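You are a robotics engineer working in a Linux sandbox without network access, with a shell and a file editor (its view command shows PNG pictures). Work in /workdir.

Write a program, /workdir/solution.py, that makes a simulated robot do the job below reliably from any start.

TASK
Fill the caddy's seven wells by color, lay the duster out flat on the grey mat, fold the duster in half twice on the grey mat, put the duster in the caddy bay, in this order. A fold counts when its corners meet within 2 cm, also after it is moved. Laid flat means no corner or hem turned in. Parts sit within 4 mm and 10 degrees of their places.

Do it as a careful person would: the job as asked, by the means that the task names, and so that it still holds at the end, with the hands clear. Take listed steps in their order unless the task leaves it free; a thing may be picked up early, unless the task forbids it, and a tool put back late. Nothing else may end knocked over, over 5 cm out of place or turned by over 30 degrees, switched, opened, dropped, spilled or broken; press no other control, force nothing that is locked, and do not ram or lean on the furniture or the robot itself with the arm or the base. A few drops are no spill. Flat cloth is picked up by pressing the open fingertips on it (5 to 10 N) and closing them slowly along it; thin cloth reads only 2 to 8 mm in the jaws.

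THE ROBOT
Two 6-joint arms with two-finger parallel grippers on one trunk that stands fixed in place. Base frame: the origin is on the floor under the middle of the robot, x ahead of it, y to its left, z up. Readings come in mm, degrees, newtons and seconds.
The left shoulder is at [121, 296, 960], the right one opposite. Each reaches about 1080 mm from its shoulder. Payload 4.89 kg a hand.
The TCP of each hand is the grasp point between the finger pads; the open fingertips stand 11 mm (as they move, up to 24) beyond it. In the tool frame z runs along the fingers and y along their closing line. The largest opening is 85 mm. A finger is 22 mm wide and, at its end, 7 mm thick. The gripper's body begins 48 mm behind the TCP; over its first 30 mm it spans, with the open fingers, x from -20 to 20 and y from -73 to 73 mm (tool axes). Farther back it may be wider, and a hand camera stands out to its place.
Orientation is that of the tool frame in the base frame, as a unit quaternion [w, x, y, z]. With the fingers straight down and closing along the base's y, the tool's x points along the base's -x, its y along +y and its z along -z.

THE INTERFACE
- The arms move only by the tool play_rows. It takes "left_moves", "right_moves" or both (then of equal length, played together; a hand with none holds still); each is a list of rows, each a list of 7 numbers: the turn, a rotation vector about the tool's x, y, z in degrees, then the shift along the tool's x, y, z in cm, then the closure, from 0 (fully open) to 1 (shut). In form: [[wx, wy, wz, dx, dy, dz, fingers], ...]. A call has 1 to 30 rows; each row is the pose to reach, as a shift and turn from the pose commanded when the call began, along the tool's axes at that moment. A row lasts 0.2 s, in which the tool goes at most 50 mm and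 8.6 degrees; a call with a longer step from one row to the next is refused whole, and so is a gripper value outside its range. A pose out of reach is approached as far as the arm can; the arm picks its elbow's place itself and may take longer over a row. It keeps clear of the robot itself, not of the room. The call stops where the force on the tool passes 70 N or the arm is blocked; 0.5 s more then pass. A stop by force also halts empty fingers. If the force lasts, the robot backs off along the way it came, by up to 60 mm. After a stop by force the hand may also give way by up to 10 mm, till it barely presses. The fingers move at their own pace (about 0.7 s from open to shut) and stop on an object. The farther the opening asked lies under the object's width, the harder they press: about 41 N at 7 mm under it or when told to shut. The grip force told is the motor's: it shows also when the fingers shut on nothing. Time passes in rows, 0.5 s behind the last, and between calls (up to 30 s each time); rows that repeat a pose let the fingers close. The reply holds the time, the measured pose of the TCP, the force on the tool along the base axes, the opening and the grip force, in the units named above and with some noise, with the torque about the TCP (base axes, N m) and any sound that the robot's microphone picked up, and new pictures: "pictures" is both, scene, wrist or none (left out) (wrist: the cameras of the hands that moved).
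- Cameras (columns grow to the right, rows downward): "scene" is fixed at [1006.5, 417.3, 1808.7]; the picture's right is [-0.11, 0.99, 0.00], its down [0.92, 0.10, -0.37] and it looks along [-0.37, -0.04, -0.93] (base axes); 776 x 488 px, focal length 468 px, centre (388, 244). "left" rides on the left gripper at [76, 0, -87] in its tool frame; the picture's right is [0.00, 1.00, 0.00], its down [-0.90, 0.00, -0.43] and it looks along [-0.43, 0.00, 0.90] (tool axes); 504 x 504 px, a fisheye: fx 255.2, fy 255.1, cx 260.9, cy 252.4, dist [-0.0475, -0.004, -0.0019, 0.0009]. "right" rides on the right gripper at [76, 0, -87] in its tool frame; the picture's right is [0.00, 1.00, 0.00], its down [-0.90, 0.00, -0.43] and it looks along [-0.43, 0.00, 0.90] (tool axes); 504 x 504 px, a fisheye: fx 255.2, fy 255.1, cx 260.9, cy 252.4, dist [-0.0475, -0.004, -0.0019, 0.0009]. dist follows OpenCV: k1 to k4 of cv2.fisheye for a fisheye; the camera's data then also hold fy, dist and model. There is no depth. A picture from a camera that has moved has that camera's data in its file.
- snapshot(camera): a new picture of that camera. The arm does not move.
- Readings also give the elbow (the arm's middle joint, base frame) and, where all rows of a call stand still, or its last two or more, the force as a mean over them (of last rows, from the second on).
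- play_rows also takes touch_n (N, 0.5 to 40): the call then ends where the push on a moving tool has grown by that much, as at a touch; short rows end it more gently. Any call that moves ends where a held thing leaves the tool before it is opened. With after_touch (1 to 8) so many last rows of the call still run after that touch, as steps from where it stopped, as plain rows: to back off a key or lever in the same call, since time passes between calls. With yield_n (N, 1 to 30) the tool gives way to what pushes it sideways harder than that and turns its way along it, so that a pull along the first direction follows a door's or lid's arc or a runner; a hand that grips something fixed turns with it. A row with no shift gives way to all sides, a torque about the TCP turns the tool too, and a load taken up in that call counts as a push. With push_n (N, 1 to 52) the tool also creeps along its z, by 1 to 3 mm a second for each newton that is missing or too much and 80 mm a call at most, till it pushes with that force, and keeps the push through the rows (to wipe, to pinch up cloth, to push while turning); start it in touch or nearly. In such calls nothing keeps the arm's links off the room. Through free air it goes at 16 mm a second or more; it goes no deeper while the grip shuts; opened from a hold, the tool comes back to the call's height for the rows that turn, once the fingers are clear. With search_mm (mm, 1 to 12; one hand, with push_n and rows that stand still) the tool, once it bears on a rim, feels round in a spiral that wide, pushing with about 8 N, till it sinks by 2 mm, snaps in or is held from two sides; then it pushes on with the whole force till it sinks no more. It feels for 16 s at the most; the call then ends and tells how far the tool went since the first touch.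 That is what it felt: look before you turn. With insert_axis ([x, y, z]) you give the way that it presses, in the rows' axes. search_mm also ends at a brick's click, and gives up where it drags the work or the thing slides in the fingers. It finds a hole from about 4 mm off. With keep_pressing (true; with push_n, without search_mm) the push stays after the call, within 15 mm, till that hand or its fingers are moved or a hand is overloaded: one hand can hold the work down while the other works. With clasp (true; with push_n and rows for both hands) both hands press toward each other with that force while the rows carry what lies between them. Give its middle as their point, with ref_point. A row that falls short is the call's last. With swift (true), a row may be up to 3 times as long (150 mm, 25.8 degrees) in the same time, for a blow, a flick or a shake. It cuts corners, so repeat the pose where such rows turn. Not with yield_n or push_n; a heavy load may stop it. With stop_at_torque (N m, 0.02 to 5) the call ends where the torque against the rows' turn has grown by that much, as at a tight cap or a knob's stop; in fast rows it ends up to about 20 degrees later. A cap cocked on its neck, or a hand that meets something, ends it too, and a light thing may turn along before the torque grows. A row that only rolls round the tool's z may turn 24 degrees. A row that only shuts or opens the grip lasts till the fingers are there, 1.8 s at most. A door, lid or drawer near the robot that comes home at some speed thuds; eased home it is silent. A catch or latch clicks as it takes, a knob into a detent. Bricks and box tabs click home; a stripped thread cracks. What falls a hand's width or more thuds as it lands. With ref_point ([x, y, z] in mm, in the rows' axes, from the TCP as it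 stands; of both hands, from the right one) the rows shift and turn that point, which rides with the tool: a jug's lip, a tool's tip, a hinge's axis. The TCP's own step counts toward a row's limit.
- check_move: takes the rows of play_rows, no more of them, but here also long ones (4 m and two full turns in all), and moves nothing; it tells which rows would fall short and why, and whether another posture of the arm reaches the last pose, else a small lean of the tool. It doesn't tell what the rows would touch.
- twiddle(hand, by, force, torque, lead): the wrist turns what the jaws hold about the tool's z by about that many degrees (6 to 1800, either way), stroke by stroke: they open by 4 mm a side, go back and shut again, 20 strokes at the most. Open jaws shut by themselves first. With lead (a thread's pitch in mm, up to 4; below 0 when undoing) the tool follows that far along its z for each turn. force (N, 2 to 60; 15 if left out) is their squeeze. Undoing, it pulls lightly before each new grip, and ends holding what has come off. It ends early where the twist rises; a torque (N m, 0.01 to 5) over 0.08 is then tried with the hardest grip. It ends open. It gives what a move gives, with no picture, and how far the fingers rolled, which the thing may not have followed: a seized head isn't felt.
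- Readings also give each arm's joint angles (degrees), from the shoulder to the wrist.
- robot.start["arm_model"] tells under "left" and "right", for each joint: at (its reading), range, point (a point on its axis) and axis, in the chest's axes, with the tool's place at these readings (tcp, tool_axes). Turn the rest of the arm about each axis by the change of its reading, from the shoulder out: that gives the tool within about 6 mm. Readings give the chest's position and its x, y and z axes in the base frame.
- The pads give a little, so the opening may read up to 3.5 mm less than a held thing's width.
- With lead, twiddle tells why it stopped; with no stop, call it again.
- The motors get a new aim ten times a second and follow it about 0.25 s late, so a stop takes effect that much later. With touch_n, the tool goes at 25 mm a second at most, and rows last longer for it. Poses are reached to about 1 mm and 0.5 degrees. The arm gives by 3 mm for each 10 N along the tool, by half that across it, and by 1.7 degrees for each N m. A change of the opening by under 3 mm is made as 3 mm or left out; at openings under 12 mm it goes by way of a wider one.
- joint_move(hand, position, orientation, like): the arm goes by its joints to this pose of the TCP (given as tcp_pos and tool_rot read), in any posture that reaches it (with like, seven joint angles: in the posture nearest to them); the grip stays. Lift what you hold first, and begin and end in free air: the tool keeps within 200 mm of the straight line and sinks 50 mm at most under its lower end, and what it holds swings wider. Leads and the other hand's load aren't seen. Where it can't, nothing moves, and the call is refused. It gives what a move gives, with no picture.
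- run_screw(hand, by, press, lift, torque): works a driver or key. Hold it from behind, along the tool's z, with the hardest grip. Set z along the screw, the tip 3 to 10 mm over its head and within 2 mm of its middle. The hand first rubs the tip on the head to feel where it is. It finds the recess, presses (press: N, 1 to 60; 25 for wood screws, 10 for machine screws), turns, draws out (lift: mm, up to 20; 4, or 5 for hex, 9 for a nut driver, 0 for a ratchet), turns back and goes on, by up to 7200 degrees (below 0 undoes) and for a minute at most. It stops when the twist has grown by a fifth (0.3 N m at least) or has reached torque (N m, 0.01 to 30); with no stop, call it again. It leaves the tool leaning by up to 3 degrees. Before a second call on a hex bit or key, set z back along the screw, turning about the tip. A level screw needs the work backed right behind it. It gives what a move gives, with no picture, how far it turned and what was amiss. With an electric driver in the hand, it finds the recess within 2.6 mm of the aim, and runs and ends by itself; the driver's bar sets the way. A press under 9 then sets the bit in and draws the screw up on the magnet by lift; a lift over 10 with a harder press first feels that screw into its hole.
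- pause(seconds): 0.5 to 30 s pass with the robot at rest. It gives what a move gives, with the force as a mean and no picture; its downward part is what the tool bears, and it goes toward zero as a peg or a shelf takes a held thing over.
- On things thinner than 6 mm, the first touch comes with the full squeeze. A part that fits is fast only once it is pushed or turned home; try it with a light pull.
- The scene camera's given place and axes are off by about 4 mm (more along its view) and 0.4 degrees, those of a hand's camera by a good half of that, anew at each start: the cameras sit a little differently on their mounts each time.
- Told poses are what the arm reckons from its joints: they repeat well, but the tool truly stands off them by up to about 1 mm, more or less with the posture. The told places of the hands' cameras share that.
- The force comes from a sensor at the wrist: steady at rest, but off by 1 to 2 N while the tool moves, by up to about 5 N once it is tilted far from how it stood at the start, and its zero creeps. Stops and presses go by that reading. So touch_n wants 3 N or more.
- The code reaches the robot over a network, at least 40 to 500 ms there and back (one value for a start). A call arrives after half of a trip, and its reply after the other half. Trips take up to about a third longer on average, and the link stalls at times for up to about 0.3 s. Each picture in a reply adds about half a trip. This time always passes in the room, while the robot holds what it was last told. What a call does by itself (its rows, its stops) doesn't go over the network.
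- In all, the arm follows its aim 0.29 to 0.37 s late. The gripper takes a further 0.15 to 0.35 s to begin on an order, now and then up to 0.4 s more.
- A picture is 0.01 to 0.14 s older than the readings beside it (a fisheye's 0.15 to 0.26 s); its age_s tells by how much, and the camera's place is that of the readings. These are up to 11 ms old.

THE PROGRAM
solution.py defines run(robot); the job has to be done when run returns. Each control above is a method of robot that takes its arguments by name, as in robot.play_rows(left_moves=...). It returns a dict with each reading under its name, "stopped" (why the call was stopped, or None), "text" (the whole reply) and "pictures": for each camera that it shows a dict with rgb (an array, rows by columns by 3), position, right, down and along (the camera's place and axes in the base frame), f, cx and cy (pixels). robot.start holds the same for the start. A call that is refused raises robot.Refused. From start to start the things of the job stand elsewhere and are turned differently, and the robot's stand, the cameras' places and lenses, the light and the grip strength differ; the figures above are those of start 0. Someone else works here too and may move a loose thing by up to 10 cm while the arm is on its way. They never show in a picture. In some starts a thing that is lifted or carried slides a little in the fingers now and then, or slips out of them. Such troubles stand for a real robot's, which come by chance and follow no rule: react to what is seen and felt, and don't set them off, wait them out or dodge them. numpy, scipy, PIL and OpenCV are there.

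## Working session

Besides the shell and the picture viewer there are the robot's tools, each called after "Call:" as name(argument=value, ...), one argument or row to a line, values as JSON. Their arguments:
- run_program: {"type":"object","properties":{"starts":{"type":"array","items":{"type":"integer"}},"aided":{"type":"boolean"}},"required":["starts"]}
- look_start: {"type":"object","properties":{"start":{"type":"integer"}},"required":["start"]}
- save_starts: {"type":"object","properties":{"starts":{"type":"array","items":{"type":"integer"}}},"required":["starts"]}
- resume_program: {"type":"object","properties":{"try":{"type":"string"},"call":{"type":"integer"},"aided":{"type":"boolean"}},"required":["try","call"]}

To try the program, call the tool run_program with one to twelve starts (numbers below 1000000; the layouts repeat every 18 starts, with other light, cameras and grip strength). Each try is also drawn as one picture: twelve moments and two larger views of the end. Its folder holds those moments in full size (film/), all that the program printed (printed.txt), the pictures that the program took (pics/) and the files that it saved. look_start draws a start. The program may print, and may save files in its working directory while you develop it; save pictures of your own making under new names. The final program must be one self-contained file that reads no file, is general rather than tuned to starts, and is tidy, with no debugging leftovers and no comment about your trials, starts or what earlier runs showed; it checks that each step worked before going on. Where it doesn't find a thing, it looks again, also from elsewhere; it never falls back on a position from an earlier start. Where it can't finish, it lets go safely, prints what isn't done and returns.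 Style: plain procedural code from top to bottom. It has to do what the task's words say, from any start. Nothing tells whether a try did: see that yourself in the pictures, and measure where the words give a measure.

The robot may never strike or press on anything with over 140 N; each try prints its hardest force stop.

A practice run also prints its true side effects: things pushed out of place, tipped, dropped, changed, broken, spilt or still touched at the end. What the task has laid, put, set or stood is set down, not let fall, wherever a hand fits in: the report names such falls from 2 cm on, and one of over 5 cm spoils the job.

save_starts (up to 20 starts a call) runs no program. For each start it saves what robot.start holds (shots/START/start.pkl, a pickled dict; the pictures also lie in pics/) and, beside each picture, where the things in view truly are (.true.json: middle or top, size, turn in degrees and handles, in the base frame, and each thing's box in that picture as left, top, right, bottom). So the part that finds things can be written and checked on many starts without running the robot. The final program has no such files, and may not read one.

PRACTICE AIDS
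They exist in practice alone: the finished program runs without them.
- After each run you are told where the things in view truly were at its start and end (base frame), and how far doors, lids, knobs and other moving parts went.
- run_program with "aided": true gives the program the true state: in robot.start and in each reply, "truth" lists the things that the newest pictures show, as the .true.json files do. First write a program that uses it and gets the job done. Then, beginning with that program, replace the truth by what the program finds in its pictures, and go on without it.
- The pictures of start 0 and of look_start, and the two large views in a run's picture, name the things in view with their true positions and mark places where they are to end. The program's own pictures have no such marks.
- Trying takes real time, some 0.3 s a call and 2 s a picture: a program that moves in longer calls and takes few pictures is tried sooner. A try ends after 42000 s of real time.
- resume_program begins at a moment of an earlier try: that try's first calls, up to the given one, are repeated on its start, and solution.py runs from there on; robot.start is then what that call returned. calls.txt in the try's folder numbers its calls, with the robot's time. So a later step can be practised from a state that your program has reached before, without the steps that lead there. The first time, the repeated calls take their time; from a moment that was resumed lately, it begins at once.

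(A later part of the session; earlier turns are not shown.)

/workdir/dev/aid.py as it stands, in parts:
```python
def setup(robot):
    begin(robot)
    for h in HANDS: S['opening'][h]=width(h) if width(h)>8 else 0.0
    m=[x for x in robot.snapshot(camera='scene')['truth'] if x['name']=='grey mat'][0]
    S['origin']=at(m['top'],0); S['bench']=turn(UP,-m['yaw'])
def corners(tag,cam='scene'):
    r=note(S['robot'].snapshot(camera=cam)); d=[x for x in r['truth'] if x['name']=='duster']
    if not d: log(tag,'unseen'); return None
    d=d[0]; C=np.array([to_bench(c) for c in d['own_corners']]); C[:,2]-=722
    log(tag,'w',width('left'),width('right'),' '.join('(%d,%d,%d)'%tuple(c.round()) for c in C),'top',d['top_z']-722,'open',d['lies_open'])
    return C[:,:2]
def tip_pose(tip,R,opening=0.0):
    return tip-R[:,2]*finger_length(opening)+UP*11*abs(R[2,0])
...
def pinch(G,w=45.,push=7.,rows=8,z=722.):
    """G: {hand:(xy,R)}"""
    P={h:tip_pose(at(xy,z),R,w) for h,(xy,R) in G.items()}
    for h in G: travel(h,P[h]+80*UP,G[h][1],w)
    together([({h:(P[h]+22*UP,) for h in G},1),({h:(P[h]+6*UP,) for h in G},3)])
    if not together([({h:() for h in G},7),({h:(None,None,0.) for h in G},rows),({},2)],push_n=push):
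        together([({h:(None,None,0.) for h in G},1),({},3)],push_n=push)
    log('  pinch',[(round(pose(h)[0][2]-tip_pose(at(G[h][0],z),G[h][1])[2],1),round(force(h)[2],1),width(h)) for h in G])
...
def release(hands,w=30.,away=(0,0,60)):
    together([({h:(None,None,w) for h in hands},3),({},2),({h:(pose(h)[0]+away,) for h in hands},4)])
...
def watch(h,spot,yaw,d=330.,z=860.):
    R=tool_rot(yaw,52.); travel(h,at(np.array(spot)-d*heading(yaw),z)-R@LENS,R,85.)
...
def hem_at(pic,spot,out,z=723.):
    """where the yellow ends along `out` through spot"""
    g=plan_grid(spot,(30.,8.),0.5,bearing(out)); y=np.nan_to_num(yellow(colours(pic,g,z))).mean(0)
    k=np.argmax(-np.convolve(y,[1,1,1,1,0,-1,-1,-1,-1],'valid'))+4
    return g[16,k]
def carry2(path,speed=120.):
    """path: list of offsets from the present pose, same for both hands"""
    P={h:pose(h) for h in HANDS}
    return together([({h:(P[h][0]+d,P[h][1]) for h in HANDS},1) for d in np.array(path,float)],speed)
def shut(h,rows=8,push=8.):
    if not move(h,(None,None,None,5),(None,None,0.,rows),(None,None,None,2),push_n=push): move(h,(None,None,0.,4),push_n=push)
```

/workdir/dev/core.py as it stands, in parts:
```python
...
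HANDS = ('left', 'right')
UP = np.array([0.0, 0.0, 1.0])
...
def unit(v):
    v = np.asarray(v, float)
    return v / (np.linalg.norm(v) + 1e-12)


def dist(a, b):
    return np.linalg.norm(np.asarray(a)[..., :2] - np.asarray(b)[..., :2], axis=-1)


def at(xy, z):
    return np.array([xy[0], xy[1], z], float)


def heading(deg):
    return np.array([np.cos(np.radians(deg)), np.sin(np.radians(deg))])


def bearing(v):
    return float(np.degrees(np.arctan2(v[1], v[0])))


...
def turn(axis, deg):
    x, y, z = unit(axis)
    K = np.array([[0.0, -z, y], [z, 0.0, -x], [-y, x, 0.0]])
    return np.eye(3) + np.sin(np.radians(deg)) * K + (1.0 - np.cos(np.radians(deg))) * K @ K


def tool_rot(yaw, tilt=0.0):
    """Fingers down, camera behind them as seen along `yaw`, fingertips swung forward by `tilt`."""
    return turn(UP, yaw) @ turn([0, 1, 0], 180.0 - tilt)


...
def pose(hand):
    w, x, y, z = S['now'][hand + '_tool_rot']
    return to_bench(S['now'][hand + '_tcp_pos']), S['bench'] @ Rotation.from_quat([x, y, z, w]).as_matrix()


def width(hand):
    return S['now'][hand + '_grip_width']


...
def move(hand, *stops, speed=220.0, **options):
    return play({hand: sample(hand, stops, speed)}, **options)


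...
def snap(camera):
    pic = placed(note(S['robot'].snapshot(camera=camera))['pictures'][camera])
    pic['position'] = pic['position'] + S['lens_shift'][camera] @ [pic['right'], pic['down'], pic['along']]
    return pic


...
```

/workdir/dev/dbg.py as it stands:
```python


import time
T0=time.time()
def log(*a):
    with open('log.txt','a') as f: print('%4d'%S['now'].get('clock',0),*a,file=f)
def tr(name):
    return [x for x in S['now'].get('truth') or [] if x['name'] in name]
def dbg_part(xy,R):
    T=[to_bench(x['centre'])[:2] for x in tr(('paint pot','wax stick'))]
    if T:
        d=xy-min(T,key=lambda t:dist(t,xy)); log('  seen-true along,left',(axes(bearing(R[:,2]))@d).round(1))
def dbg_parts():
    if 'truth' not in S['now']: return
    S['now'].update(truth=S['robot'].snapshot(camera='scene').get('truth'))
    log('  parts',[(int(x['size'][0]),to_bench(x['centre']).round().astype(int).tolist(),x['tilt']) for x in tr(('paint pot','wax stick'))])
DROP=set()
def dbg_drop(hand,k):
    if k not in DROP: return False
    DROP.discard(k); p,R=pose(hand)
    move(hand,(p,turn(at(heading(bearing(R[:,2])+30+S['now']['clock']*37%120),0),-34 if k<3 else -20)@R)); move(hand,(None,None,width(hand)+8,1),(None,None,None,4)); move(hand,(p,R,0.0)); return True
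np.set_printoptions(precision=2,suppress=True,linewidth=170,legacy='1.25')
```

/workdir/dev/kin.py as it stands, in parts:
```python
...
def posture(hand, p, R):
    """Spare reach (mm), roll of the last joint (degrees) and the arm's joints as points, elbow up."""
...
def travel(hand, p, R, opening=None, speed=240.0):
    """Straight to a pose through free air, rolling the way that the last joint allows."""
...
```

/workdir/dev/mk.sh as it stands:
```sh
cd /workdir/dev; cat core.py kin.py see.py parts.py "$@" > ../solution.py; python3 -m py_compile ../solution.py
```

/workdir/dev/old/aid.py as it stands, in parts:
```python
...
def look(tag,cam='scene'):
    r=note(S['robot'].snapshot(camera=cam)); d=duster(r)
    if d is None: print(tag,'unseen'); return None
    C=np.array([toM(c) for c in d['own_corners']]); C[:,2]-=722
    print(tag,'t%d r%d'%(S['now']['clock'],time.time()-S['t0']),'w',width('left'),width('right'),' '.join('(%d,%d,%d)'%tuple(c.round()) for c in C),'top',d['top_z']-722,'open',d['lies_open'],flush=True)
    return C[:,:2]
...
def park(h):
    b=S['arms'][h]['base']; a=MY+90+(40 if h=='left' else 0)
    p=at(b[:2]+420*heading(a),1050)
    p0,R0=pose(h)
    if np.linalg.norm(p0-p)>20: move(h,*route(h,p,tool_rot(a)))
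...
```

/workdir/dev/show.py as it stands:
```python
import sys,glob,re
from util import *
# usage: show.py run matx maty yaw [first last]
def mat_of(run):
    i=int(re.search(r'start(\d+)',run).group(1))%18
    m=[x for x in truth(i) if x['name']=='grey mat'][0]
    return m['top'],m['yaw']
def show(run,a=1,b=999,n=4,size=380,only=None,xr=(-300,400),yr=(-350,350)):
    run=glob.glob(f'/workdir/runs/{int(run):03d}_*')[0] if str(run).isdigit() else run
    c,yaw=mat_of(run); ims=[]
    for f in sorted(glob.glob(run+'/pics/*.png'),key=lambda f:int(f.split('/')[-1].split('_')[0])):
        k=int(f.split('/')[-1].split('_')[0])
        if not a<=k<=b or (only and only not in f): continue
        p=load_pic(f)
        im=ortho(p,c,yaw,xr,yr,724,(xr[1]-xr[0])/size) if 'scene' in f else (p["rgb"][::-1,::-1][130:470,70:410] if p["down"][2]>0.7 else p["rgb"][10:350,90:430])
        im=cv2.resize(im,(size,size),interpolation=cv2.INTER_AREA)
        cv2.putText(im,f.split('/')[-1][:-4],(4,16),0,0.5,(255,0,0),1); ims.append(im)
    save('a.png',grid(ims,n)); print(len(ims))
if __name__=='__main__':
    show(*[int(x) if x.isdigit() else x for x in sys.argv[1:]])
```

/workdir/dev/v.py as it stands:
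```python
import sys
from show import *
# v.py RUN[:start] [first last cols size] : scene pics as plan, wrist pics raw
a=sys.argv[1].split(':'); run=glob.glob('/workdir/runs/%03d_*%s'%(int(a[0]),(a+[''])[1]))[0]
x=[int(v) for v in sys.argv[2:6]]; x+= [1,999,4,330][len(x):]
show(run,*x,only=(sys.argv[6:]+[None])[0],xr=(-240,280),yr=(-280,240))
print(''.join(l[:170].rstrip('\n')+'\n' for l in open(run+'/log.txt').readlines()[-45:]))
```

View /workdir/my/a.png

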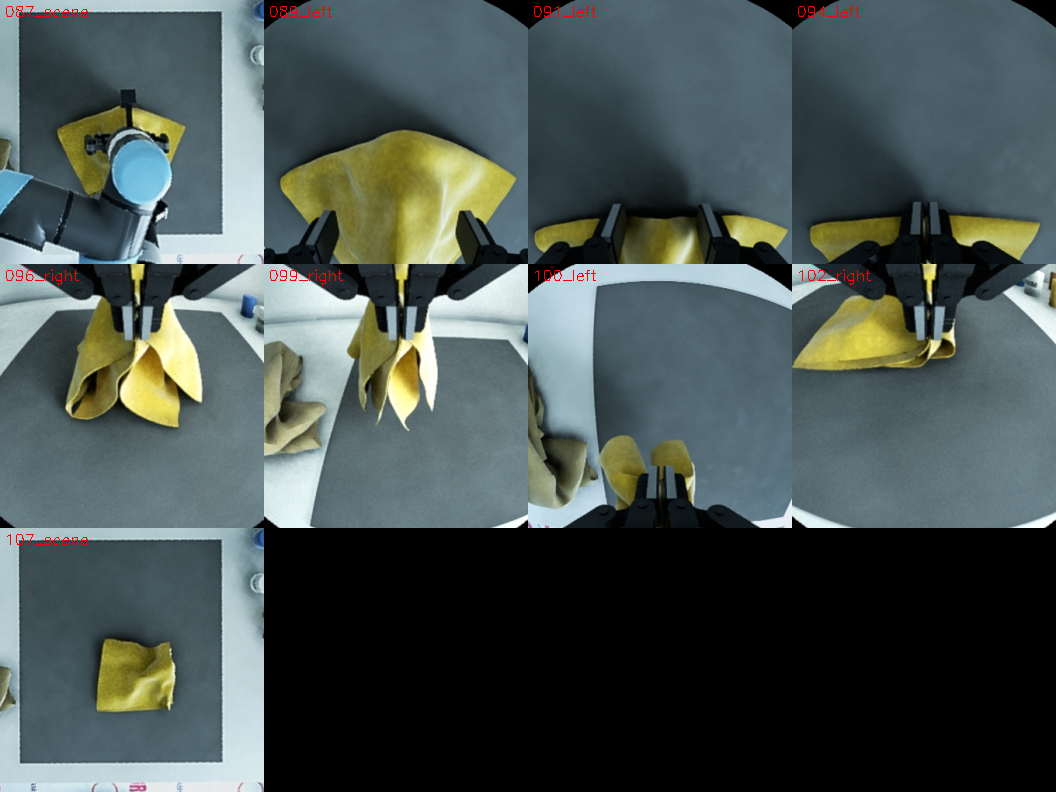

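```bash
cd /workdir/dev; cat >> aid.py <<'EOF'
def finish2(h,g):
    carry2([(0,0,45)]); corners('50',h)
    carry2([(-50,-10,50)])
    carry2([(-50,-10,65)]); corners('165',h); snap(g)
    carry2([(30,0,-40),(170,0,-150)]); corners('down',h)
    release(HANDS)
    for h in HANDS[::-1]: park(h)
    corners('end')
EOF
cat > e1.py <<'EOF'


def run(robot):
    setup(robot)
    f=heading(91.); N=np.array([0.9,-117.]); O=np.array([-2.6,34.5]); h='right'; g='left'
    R=tool_rot(bearing(f),30.)
    Ro=tool_rot(bearing(f)+180,0.)
    if width(h)<10:
        O=hem_at(look(g),O,f,730.); log(O)
        move(h,(pose(h)[0]-15*UP,))
        pinch({g:(O-f*12,Ro)},28.,8.)
        move(g,(pose(g)[0]+at(f*4,5),))
    else:
        travel(h,tip_pose(at(N,722+25),R,56),R,56.)
        pinch({g:(O-f*12+[2,0],Ro)},28.,8.); corners('O',h)
        move(g,(pose(g)[0]+at(f*8,5),None,None,3),(None,None,None,2))
        corners('slid',h); N=hem_at(snap(h),N,-f); log(N)
        Pn=tip_pose(at(N+f*(6+9.5),722),R,56.)
        move(h,(Pn+15*UP,R,56.),(Pn+6*UP,R,56.,3)); move(h,(None,None,None,6),push_n=8.)
        shut(h,10); move(h,(pose(h)[0]+5*UP,))
    corners('pinched',h)
    finish2(h,g)
EOF
sh mk.sh dbg.py aid.py e1.py
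```

```text
(no output)
```

Call:
resume_program(
  try="047_start3",
  call=58,
  aided=true,
)

```text
start 3: the program ran to its end; ended at 182 s after 21 calls; force stops 0; side effects: none; picture: runs/049_start3/film.png
truly, at the start (base frame, mm): paint pot middle [931.0, -249.0, 746.0], turned -151.0 degrees; paint pot middle [926.0, -325.0, 746.0], turned 73.0 degrees; paint pot middle [1018.0, -252.0, 746.0], turned 13.0 degrees; wax stick middle [869.0, -263.0, 745.0], turned -116.0 degrees; wax stick middle [827.0, -264.0, 745.0], turned -18.0 degrees; wax stick middle [1026.0, -364.0, 745.0], turned 45.0 degrees; wax stick middle [830.0, -346.0, 745.0], turned -105.0 degrees; duster middle [654.0, -272.0, 735.0], its own corners [[638.0, -208.0, 721.0], [557.0, -256.0, 721.0], [773.0, -309.0, 721.0], [727.0, -180.0, 722.0]], 32% lying open; grey mat top [798.0, 25.0, 722.0], turned -90.0 degrees; caddy bay top [686.0, -483.0, 726.0], turned -90.0 degrees; touch-up caddy middle [748.0, -483.0, 738.0], turned -90.0 degrees
truly, at the end (base frame, mm): paint pot middle [931.0, -249.0, 746.0], turned -151.0 degrees; paint pot middle [926.0, -325.0, 746.0], turned 73.0 degrees; paint pot middle [1018.0, -252.0, 746.0], turned 13.0 degrees; wax stick middle [869.0, -263.0, 745.0], turned -116.0 degrees; wax stick middle [827.0, -264.0, 745.0], turned -18.0 degrees; wax stick middle [1026.0, -364.0, 745.0], turned 45.0 degrees; wax stick middle [830.0, -346.0, 745.0], turned -105.0 degrees; duster middle [736.0, 6.0, 726.0], its own corners [[658.0, 73.0, 723.0], [672.0, 59.0, 722.0], [667.0, 74.0, 723.0], [650.0, 71.0, 724.0]], 27% lying open; grey mat top [798.0, 25.0, 722.0], turned -90.0 degrees; caddy bay top [686.0, -483.0,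 726.0], turned -90.0 degrees; touch-up caddy middle [748.0, -483.0, 738.0], turned -90.0 degrees
```

Call:
resume_program(
  try="035_start3",
  call=40,
  aided=true,
)

```text
start 3: the program ran to its end; ended at 164 s after 27 calls; force stops 0; side effects: none; picture: runs/050_start3/film.png
truly, at the start (base frame, mm): paint pot middle [931.0, -249.0, 746.0], turned -151.0 degrees; paint pot middle [926.0, -325.0, 746.0], turned 73.0 degrees; paint pot middle [1018.0, -252.0, 746.0], turned 13.0 degrees; wax stick middle [869.0, -263.0, 745.0], turned -116.0 degrees; wax stick middle [827.0, -264.0, 745.0], turned -18.0 degrees; wax stick middle [1026.0, -364.0, 745.0], turned 45.0 degrees; wax stick middle [830.0, -346.0, 745.0], turned -105.0 degrees; duster middle [654.0, -272.0, 735.0], its own corners [[638.0, -208.0, 721.0], [557.0, -256.0, 721.0], [773.0, -309.0, 721.0], [727.0, -180.0, 722.0]], 32% lying open; grey mat top [798.0, 25.0, 722.0], turned -90.0 degrees; caddy bay top [686.0, -483.0, 726.0], turned -90.0 degrees; touch-up caddy middle [748.0, -483.0, 738.0], turned -90.0 degrees
truly, at the end (base frame, mm): paint pot middle [931.0, -249.0, 746.0], turned -151.0 degrees; paint pot middle [926.0, -325.0, 746.0], turned 73.0 degrees; paint pot middle [1018.0, -252.0, 746.0], turned 13.0 degrees; wax stick middle [869.0, -263.0, 745.0], turned -116.0 degrees; wax stick middle [827.0, -264.0, 745.0], turned -18.0 degrees; wax stick middle [1026.0, -364.0, 745.0], turned 45.0 degrees; wax stick middle [830.0, -346.0, 745.0], turned -105.0 degrees; duster middle [718.0, 40.0, 732.0], its own corners [[646.0, 78.0, 724.0], [670.0, 70.0, 739.0], [667.0, -91.0, 732.0], [676.0, 151.0, 729.0]], 30% lying open; grey mat top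 [798.0, 25.0, 722.0], turned -90.0 degrees; caddy bay top [686.0, -483.0, 726.0], turned -90.0 degrees; touch-up caddy middle [748.0, -483.0, 738.0], turned -90.0 degrees
```

```bash
cd /workdir/dev; python3 v.py 49 82 999 8 190; cp ../my/a.png ../my/b.png; python3 v.py 50 60 999 8 190; python3 -c "
import cv2,numpy as np
cv2.imwrite('../my/a.png',np.vstack([cv2.imread('../my/b.png'),cv2.imread('../my/a.png')]))"
```

```text
7
 148 [-2.63 36.5 ]
 158   pinch [(1.7, 7.4, 8.0)]
 159 pinched w 8.0 2.9 (-116,-126,2) (111,-117,4) (117,-128,6) (-113,-133,3) top 29.0 open 0.43
 161 50 w 1.5 2.9 (-102,-122,3) (100,-112,4) (107,-122,8) (-100,-129,5) top 71.0 open 0.39
 164 165 w 1.5 2.9 (-108,-130,44) (-70,-130,53) (-79,-133,46) (-113,-139,45) top 187.0 open 0.12
 167 down w 1.5 2.9 (-47,-140,2) (-34,-126,0) (-48,-131,1) (-46,-148,3) top 37.0 open 0.24
 181 end w 30.4 30.0 (-48,-140,1) (-34,-126,0) (-49,-131,1) (-46,-148,2) top 22.0 open 0.27

9
 130   pinch [(1.2, 8.7, 0.0)]
 130 O w 0.0 56.0 (-147,-111,1) (143,-100,4) (152,-104,5) (-146,-112,1) top 25.0 open 0.49
 132 slid w 0.0 56.0 (-147,-111,1) (141,-100,4) (152,-103,5) (-146,-112,1) top 18.0 open 0.5
 132 [   0.89 -116.5 ]
 142 pinched w 0.0 10.8 (-128,-124,1) (116,-113,4) (137,-115,6) (-131,-122,1) top 23.0 open 0.47
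 143 50 w 0.0 10.8 (-117,-129,1) (101,-118,7) (131,-118,8) (-126,-123,2) top 61.0 open 0.45
 146 165 w 0.0 10.8 (-72,-142,39) (-100,-129,46) (115,-133,5) (-126,-120,9) top 177.0 open 0.25
 150 down w 0.0 10.8 (-53,-152,2) (-43,-130,16) (117,-130,9) (-126,-122,7) top 45.0 open 0.29
 164 end w 29.6 30.4 (-53,-152,2) (-45,-128,17) (116,-131,10) (-126,-122,7) top 40.0 open 0.3
```

View /workdir/my/a.png

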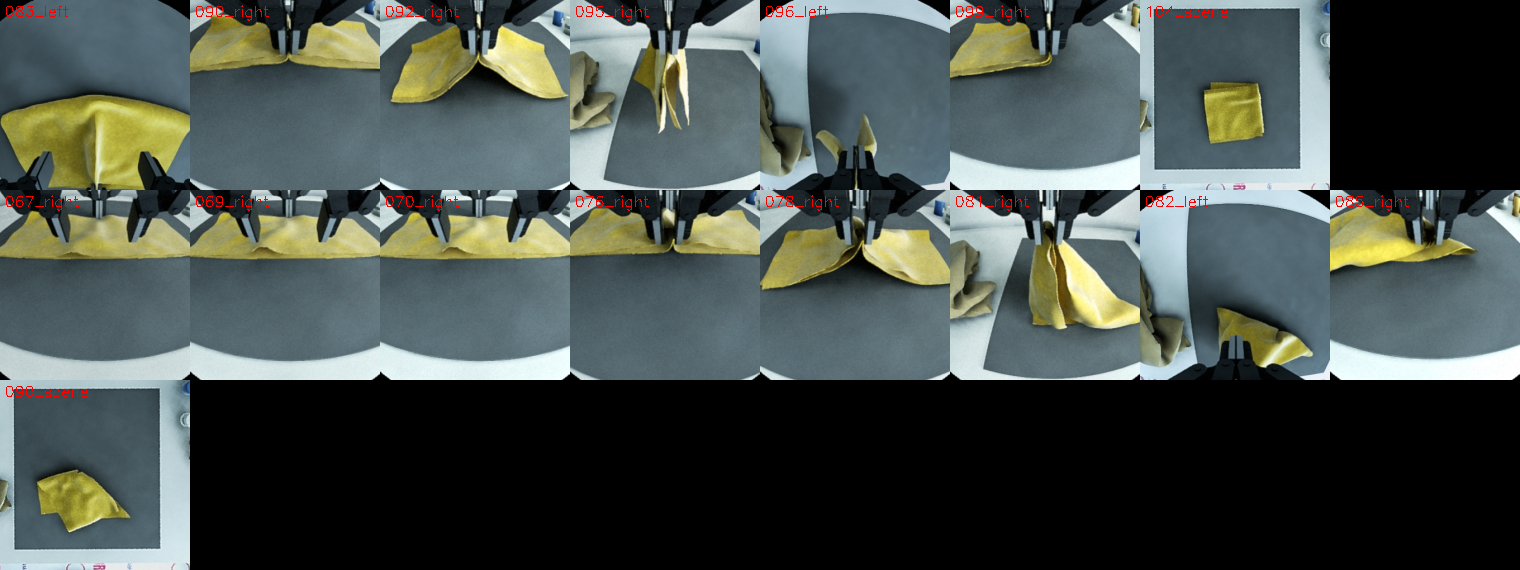

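```bash
cd /workdir/dev; cat > e1.py <<'EOF'


def run(robot):
    setup(robot)
    h='right'; g='left'
    C=corners('start'); T=(C[0]+C[3])/2
    watch(g,(-40,-90),95.,300.)
    p,R=pose(h); c=(p+R[:,2]*23.5)[:2]; u=unit(T-c); L=dist(T,c); a=bearing(u)
    log(c,T,a,posture(h,p,R)[1])
    def st(s,z,yaw,tilt):
        R=tool_rot(yaw,tilt); return tip_pose(at(c+u*s*L+heading(a-90)*15,722+z),R),R
    move(h,st(0.08,60,140,0),st(0.25,105,155,-5),st(0.5,125,a,-15),speed=100); corners('top',g)
    move(h,st(0.75,100,a+25,-30),st(0.9,60,a+45,-40),speed=100); corners('60',g)
    move(h,st(0.96,25,a+45,-45),speed=100); corners('25',g)
    move(h,(None,None,40.,5),(None,None,None,3)); corners('open',g)
    p,R=pose(h); move(h,(p-R[:,2]*50,)); corners('away',g)
    park(h); corners('end')
EOF
sh mk.sh dbg.py aid.py e1.py; sed -n 54,57p ../runs/046_start3/calls.txt
```

```text
54 139.8 s play_rows
55 140.0 s snapshot
56 142.1 s play_rows
57 142.2 s snapshot
```

Call:
resume_program(
  try="046_start3",
  call=55,
  aided=true,
)

```text
start 3: the program ran to its end; ended at 161 s after 15 calls; force stops 0; side effects: none; picture: runs/051_start3/film.png
truly, at the start (base frame, mm): paint pot middle [931.0, -249.0, 746.0], turned -151.0 degrees; paint pot middle [926.0, -325.0, 746.0], turned 73.0 degrees; paint pot middle [1018.0, -252.0, 746.0], turned 13.0 degrees; wax stick middle [869.0, -263.0, 745.0], turned -116.0 degrees; wax stick middle [827.0, -264.0, 745.0], turned -18.0 degrees; wax stick middle [1026.0, -364.0, 745.0], turned 45.0 degrees; wax stick middle [830.0, -346.0, 745.0], turned -105.0 degrees; duster middle [654.0, -272.0, 735.0], its own corners [[638.0, -208.0, 721.0], [557.0, -256.0, 721.0], [773.0, -309.0, 721.0], [727.0, -180.0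, 722.0]], 32% lying open; grey mat top [798.0, 25.0, 722.0], turned -90.0 degrees; caddy bay top [686.0, -483.0, 726.0], turned -90.0 degrees; touch-up caddy middle [748.0, -483.0, 738.0], turned -90.0 degrees
truly, at the end (base frame, mm): paint pot middle [931.0, -249.0, 746.0], turned -151.0 degrees; paint pot middle [926.0, -325.0, 746.0], turned 73.0 degrees; paint pot middle [1018.0, -252.0, 746.0], turned 13.0 degrees; wax stick middle [869.0, -263.0, 745.0], turned -116.0 degrees; wax stick middle [827.0, -264.0, 745.0], turned -18.0 degrees; wax stick middle [1026.0, -364.0, 745.0], turned 45.0 degrees; wax stick middle [830.0, -346.0, 745.0], turned -105.0 degrees; duster middle [706.0, 115.0, 732.0], its own corners [[664.0, 142.0, 723.0], [670.0, 101.0, 759.0], [679.0, 112.0, 757.0], [671.0, 144.0, 723.0]], 22% lying open; grey mat top [798.0, 25.0, 722.0], turned -90.0 degrees; caddy bay top [686.0, -483.0, 726.0], turned -90.0 degrees; work shorts middle [768.0, 380.0, 746.0], its own corners (two of the hem, then the upper outer ends) [[845.0, 352.0, 721.0], [668.0, 344.0, 721.0], [779.0, 384.0, 741.0], [789.0, 355.0, 748.0]], the middle of its top edge [840.0, 339.0, 744.0], 21% lying open; touch-up caddy middle [748.0, -483.0, 738.0], turned -90.0 degrees
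```

```bash
cd /workdir/dev; python3 v.py 51 77 999 4 330
```

```text
9
 140 start w 85.1 4.4 (-118,-131,1) (144,-96,33) (146,-97,23) (-119,-127,1) top 33.0 open 0.43
 143 [133.15 -86.88] [-118.5 -129. ] -170.49902507713009 31.09083130980725
 146 top w 85.1 2.9 (-118,-131,1) (10,-90,160) (15,-90,151) (-119,-127,1) top 160.0 open 0.19
 149 60 w 85.1 2.9 (-117,-134,1) (-103,-118,101) (-97,-110,94) (-119,-127,1) top 101.0 open 0.19
 150 SHORT  [' out of reach, approached as far as the arm can: row 1 (row 1: the arm would meet the other arm; short by 19.0 mm and 2.0 degrees)']
 150 25 w 85.1 2.9 (-117,-134,1) (-103,-118,100) (-97,-111,93) (-119,-127,1) top 100.0 open 0.19
 154 open w 85.1 40.1 (-117,-134,1) (-76,-128,37) (-87,-119,35) (-119,-127,1) top 45.0 open 0.22
 155 SHORT  ['d out of reach, approached as far as the arm can: row 2 (row 2: the arm would meet the other arm; short by 4.0 mm and 0.0 degrees)']
 155 away w 85.1 40.1 (-117,-134,1) (-76,-128,37) (-87,-119,35) (-119,-127,1) top 45.0 open 0.22
 160 end w 85.1 40.1 (-117,-134,1) (-76,-128,37) (-87,-119,35) (-119,-127,1) top 45.0 open 0.22
```

View /workdir/my/a.png

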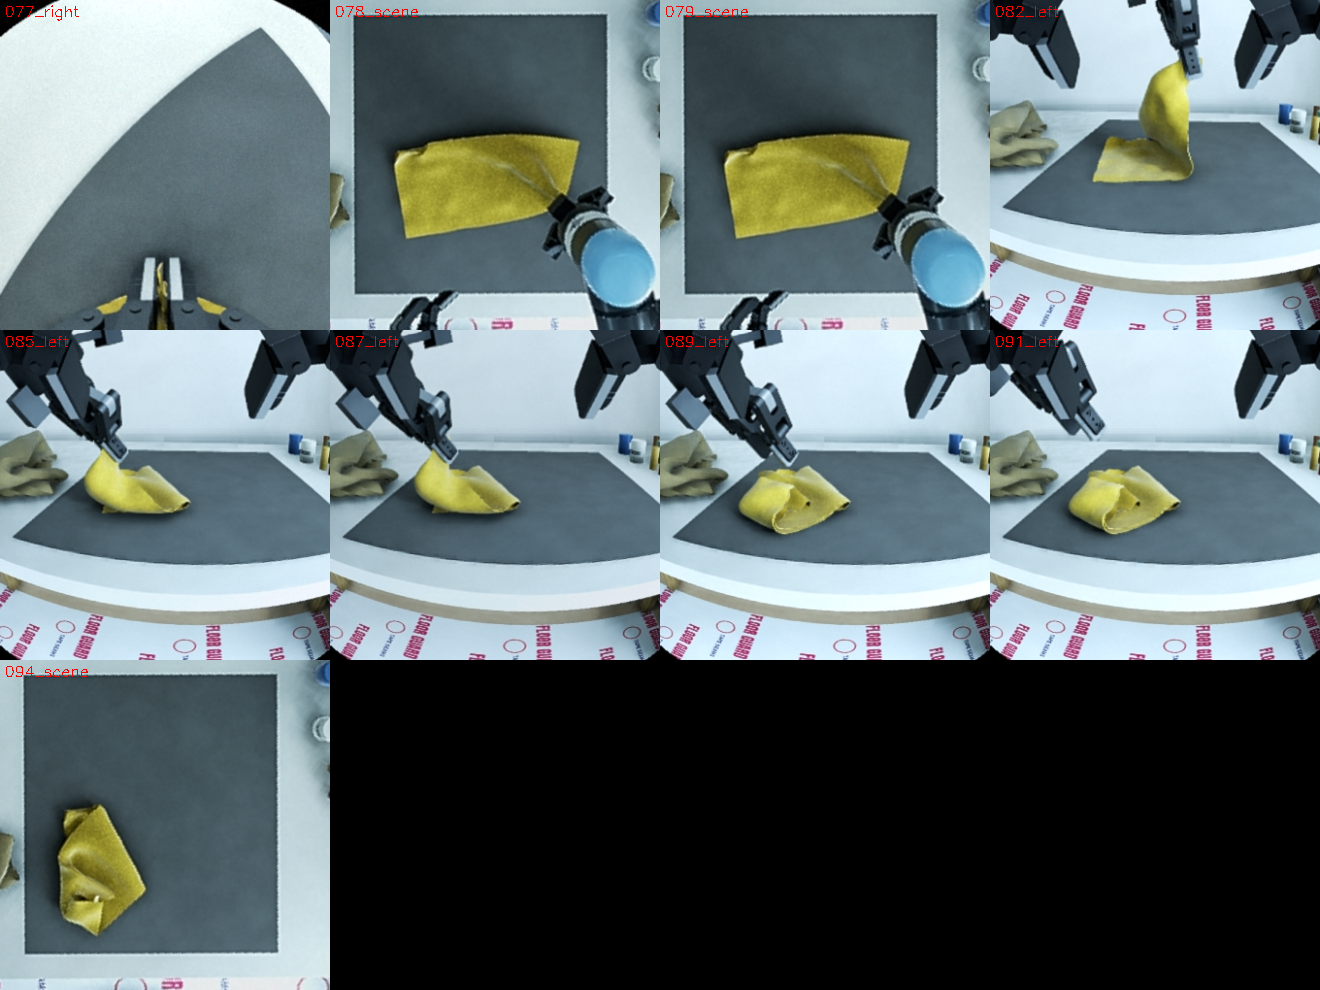

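```bash
cd /workdir/dev; cat > e1.py <<'EOF'


def run(robot):
    setup(robot)
    h='left'; g='right'
    C=corners('start'); c=np.array([-49.,-146.]); d=heading(47.)
    watch(g,c+[60,60],135.,420.)
    R=tool_rot(47.,0.); w=78.; P=tip_pose(at(c-d*0,722),R,w)
    travel(h,P+60*UP,R,w); move(h,(P+20*UP,),(P+5*UP,None,None,3)); move(h,(None,None,None,6),push_n=4.); snap(h)
    move(h,(pose(h)[0]+at(d*40,0),None,None,10),(None,None,None,2),push_n=4.); corners('pushed',h)
    for w in (40,0):
        move(h,(None,None,w,8),(None,None,None,2),push_n=4.); corners(w,h)
    p=pose(h)[0]; tip=lambda s,z:(p+at(d*s,z),R)
    move(h,tip(10,50),tip(50,130),speed=100); corners('130',g)
    move(h,tip(120,220),speed=100); corners('220',g)
    move(h,tip(120,170),tip(80,110),speed=100); corners('110',g)
    move(h,tip(20,40),tip(-10,5),speed=100); corners('down',g)
    release([h],50.); corners('rel',g); park(h); corners('end')
EOF
sh mk.sh dbg.py aid.py e1.py; tail -1 ../runs/049_start3/calls.txt
```

```text
79 181.9 s snapshot
```

Call:
resume_program(
  try="049_start3",
  call=79,
  aided=true,
)

```text
start 3: the program ran to its end; ended at 228 s after 25 calls; force stops 0; side effects: none; picture: runs/052_start3/film.png
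truly, at the start (base frame, mm): paint pot middle [931.0, -249.0, 746.0], turned -151.0 degrees; paint pot middle [926.0, -325.0, 746.0], turned 73.0 degrees; paint pot middle [1018.0, -252.0, 746.0], turned 13.0 degrees; wax stick middle [869.0, -263.0, 745.0], turned -116.0 degrees; wax stick middle [827.0, -264.0, 745.0], turned -18.0 degrees; wax stick middle [1026.0, -364.0, 745.0], turned 45.0 degrees; wax stick middle [830.0, -346.0, 745.0], turned -105.0 degrees; duster middle [654.0, -272.0, 735.0], its own corners [[638.0, -208.0, 721.0], [557.0, -256.0, 721.0], [773.0, -309.0, 721.0], [727.0, -180.0, 722.0]], 32% lying open; grey mat top [798.0, 25.0, 722.0], turned -90.0 degrees; caddy bay top [686.0, -483.0, 726.0], turned -90.0 degrees; touch-up caddy middle [748.0, -483.0, 738.0], turned -90.0 degrees
truly, at the end (base frame, mm): paint pot middle [931.0, -249.0, 746.0], turned -151.0 degrees; paint pot middle [926.0, -325.0, 746.0], turned 73.0 degrees; paint pot middle [1018.0, -252.0, 746.0], turned 13.0 degrees; wax stick middle [869.0, -263.0, 745.0], turned -116.0 degrees; wax stick middle [827.0, -264.0, 745.0], turned -18.0 degrees; wax stick middle [1026.0, -364.0, 745.0], turned 45.0 degrees; wax stick middle [830.0, -346.0, 745.0], turned -105.0 degrees; duster middle [724.0, -3.0, 742.0], its own corners [[658.0, 72.0, 733.0], [672.0, 56.0, 722.0], [668.0, 64.0, 724.0], [656.0, 69.0, 733.0]], 18% lying open; grey mat top [798.0, 25.0, 722.0], turned -90.0 degrees; caddy bay top [686.0, -483.0, 726.0], turned -90.0 degrees; touch-up caddy middle [748.0, -483.0, 738.0], turned -90.0 degrees
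```

```bash
cd /workdir/dev; python3 v.py 52 107 999 5 290; tail -1 ../runs/052_start3/calls.txt
```

```text
12
 181 start w 30.4 30.0 (-48,-140,1) (-34,-126,0) (-49,-131,1) (-46,-148,2) top 22.0 open 0.27
 195 pushed w 78.8 84.7 (-46,-130,2) (-34,-126,1) (-47,-126,1) (-44,-139,2) top 23.0 open 0.26
 200 40 w 40.1 84.7 (-36,-133,17) (-32,-128,1) (-41,-125,3) (-33,-139,20) top 35.0 open 0.25
 209 0 w 5.5 84.7 (-41,-134,28) (-25,-120,0) (-31,-129,8) (-34,-135,25) top 40.0 open 0.22
 212 130 w 3.6 84.7 (-7,-97,153) (9,-84,129) (2,-91,137) (2,-100,149) top 168.0 open 0.13
 214 220 w 3.6 84.7 (40,-46,244) (57,-33,221) (50,-40,229) (49,-49,241) top 259.0 open 0.13
 216 110 w 3.6 84.7 (14,-75,135) (31,-62,111) (23,-69,119) (23,-78,131) top 150.0 open 0.13
 219 down w 3.6 84.7 (-48,-141,29) (-31,-128,5) (-39,-136,14) (-39,-144,26) top 52.0 open 0.15
 223 rel w 50.4 84.7 (-47,-140,11) (-31,-126,0) (-39,-130,2) (-44,-142,11) top 46.0 open 0.18
 228 end w 50.4 84.7 (-47,-140,11) (-31,-126,0) (-39,-130,2) (-44,-142,11) top 46.0 open 0.18

104 228.3 s snapshot
```

View /workdir/my/a.png

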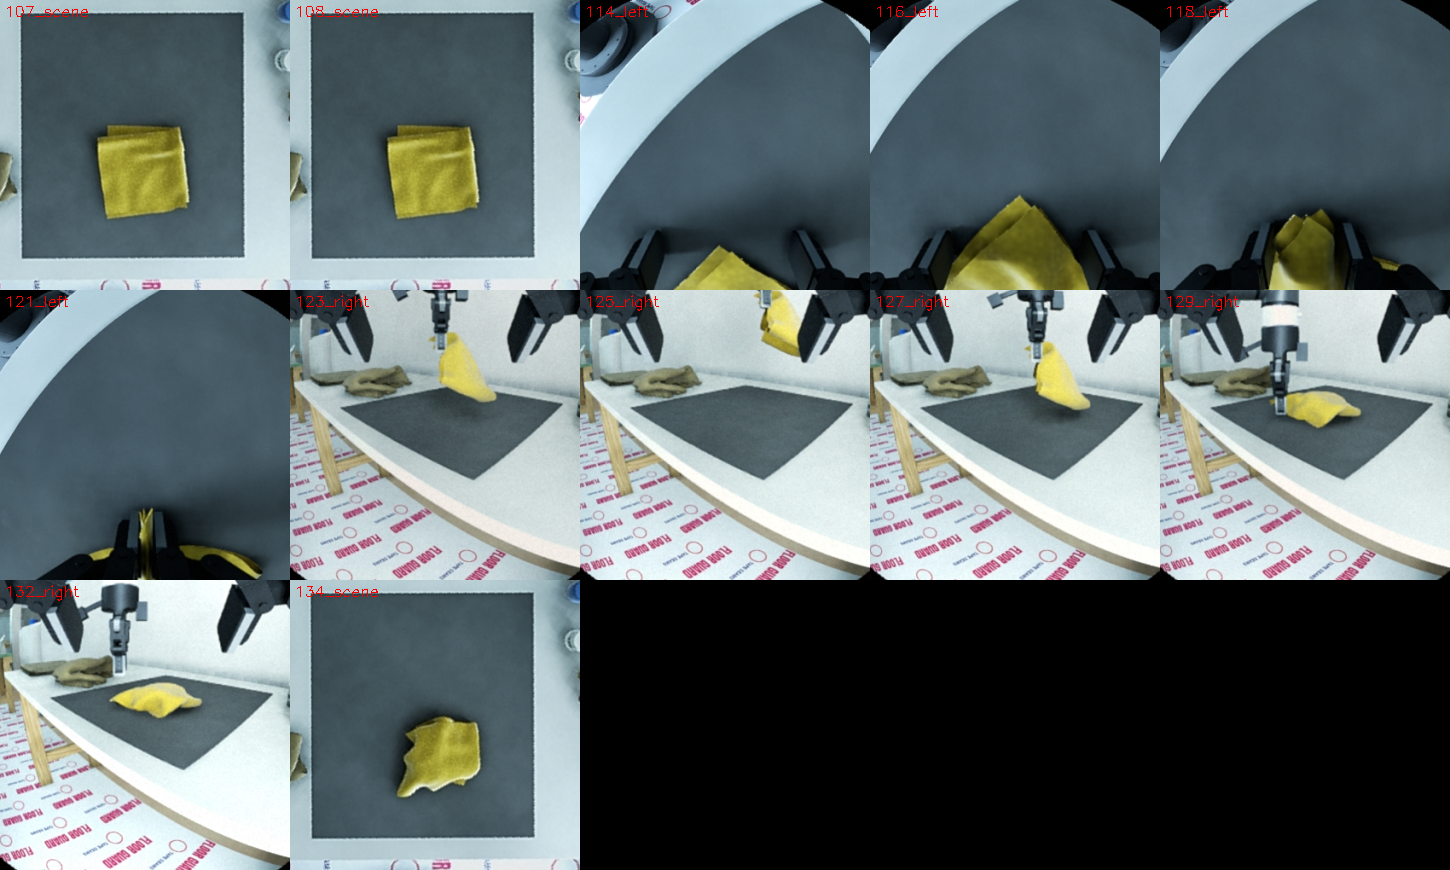

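```bash
cd /workdir/dev; cat > e1.py <<'EOF'


def run(robot):
    setup(robot)
    h='left'; g='right'
    c=np.array([-46.,-134.]); d=heading(47.); D=at(d,0)
    p,R=pose(h); move(h,(p-D*15+UP*5,),(p-D*15+UP*50,))
    R0=tool_rot(47.+90,0.)
    def st(w,z,roll):
        R=turn(np.cross(UP,D),-roll)@R0; y=R[:,1]*np.sign(R[:,1]@D)
        pin=at(c+d*42,722+z)
        return tip_pose(pin-y*w/2+UP*(w+7)*np.sin(np.radians(roll)),R,w),R,w
    travel(h,*st(56,50,6.)); move(h,st(56,20,6.),(*st(56,5,6.),3)); move(h,(None,None,None,6),push_n=4.); corners('down',h)
    z=pose(h)[0][2]; log(pose(h)[0]-st(56,0,6.)[0])
    for ws in ((50,44,38,32,26),(20,15,10,5,0)):
        move(h,*[(at(st(w,0,6.)[0],pose(h)[0][2]),None,w,2) for w in ws],(None,None,None,2),push_n=4.); corners(ws[-1],h)
    p,R=pose(h); tip=lambda s,z:(p+at(d*s,z),R)
    move(h,tip(10,50),tip(50,130),speed=100); corners('130',g)
    move(h,tip(120,190),speed=100); corners('190',g)
    move(h,tip(120,160),tip(80,110),speed=100); corners('110',g)
    move(h,tip(20,40),tip(-10,5),speed=100); corners('down',g)
    release([h],50.); corners('rel',g); park(h); corners('end')
EOF
sh mk.sh dbg.py aid.py e1.py; sed -n 84,92p ../runs/052_start3/calls.txt | tr '\n' ' '
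```

```text
84 190.5 s play_rows 85 192.5 s play_rows 86 192.6 s snapshot 87 195.9 s play_rows 88 196.1 s snapshot 89 200.6 s play_rows 90 200.7 s snapshot 91 209.4 s play_rows 92 209.6 s snapshot 
```

Call:
resume_program(
  try="052_start3",
  call=88,
  aided=true,
)

```text
start 3: the program ran to its end; ended at 229 s after 22 calls; force stops 0; side effects: none; picture: runs/053_start3/film.png
truly, at the start (base frame, mm): paint pot middle [931.0, -249.0, 746.0], turned -151.0 degrees; paint pot middle [926.0, -325.0, 746.0], turned 73.0 degrees; paint pot middle [1018.0, -252.0, 746.0], turned 13.0 degrees; wax stick middle [869.0, -263.0, 745.0], turned -116.0 degrees; wax stick middle [827.0, -264.0, 745.0], turned -18.0 degrees; wax stick middle [1026.0, -364.0, 745.0], turned 45.0 degrees; wax stick middle [830.0, -346.0, 745.0], turned -105.0 degrees; duster middle [654.0, -272.0, 735.0], its own corners [[638.0, -208.0, 721.0], [557.0, -256.0, 721.0], [773.0, -309.0, 721.0], [727.0, -180.0, 722.0]], 32% lying open; grey mat top [798.0, 25.0, 722.0], turned -90.0 degrees; caddy bay top [686.0, -483.0, 726.0], turned -90.0 degrees; touch-up caddy middle [748.0, -483.0, 738.0], turned -90.0 degrees
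truly, at the end (base frame, mm): paint pot middle [931.0, -249.0, 746.0], turned -151.0 degrees; paint pot middle [926.0, -325.0, 746.0], turned 73.0 degrees; paint pot middle [1018.0, -252.0, 746.0], turned 13.0 degrees; wax stick middle [869.0, -263.0, 745.0], turned -116.0 degrees; wax stick middle [827.0, -264.0, 745.0], turned -18.0 degrees; wax stick middle [1026.0, -364.0, 745.0], turned 45.0 degrees; wax stick middle [830.0, -346.0, 745.0], turned -105.0 degrees; duster middle [737.0, 8.0, 726.0], its own corners [[668.0, 64.0, 728.0], [674.0, 55.0, 722.0], [677.0, 65.0, 723.0], [673.0, 59.0, 723.0]], 27% lying open; grey mat top [798.0, 25.0, 722.0], turned -90.0 degrees; caddy bay top [686.0, -483.0, 726.0], turned -90.0 degrees; touch-up caddy middle [748.0, -483.0, 738.0], turned -90.0 degrees
```

```bash
cd /workdir/dev; python3 v.py 53 119 999 5 290; tail -1 ../runs/053_start3/calls.txt
```

```text
10
 204 down w 57.2 84.7 (-47,-136,1) (-34,-126,0) (-48,-127,1) (-45,-145,1) top 19.0 open 0.27
 204 [ 0.82  0.62 -0.49]
 208 26 w 26.4 84.7 (-34,-123,1) (-30,-122,0) (-40,-117,0) (-29,-128,0) top 19.0 open 0.26
 211 0 w 3.2 84.7 (-17,-104,4) (-30,-124,1) (-22,-99,1) (-14,-109,2) top 20.0 open 0.25
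 214 130 w 3.2 84.7 (17,-68,133) (-30,-124,1) (-40,-114,1) (15,-72,122) top 141.0 open 0.22
 216 190 w 3.2 84.7 (64,-17,193) (-30,-124,1) (-40,-116,1) (61,-22,182) top 202.0 open 0.2
 218 110 w 3.2 84.7 (38,-46,114) (-30,-124,1) (-40,-116,1) (36,-51,103) top 123.0 open 0.23
 221 down w 3.2 84.7 (-24,-111,9) (-30,-124,0) (-40,-121,3) (-26,-119,2) top 18.0 open 0.26
 224 rel w 50.4 84.7 (-39,-130,6) (-30,-124,0) (-40,-121,1) (-34,-125,1) top 18.0 open 0.27
 229 end w 50.4 84.7 (-39,-130,6) (-30,-124,0) (-40,-121,1) (-34,-125,1) top 18.0 open 0.27

110 229.3 s snapshot
```

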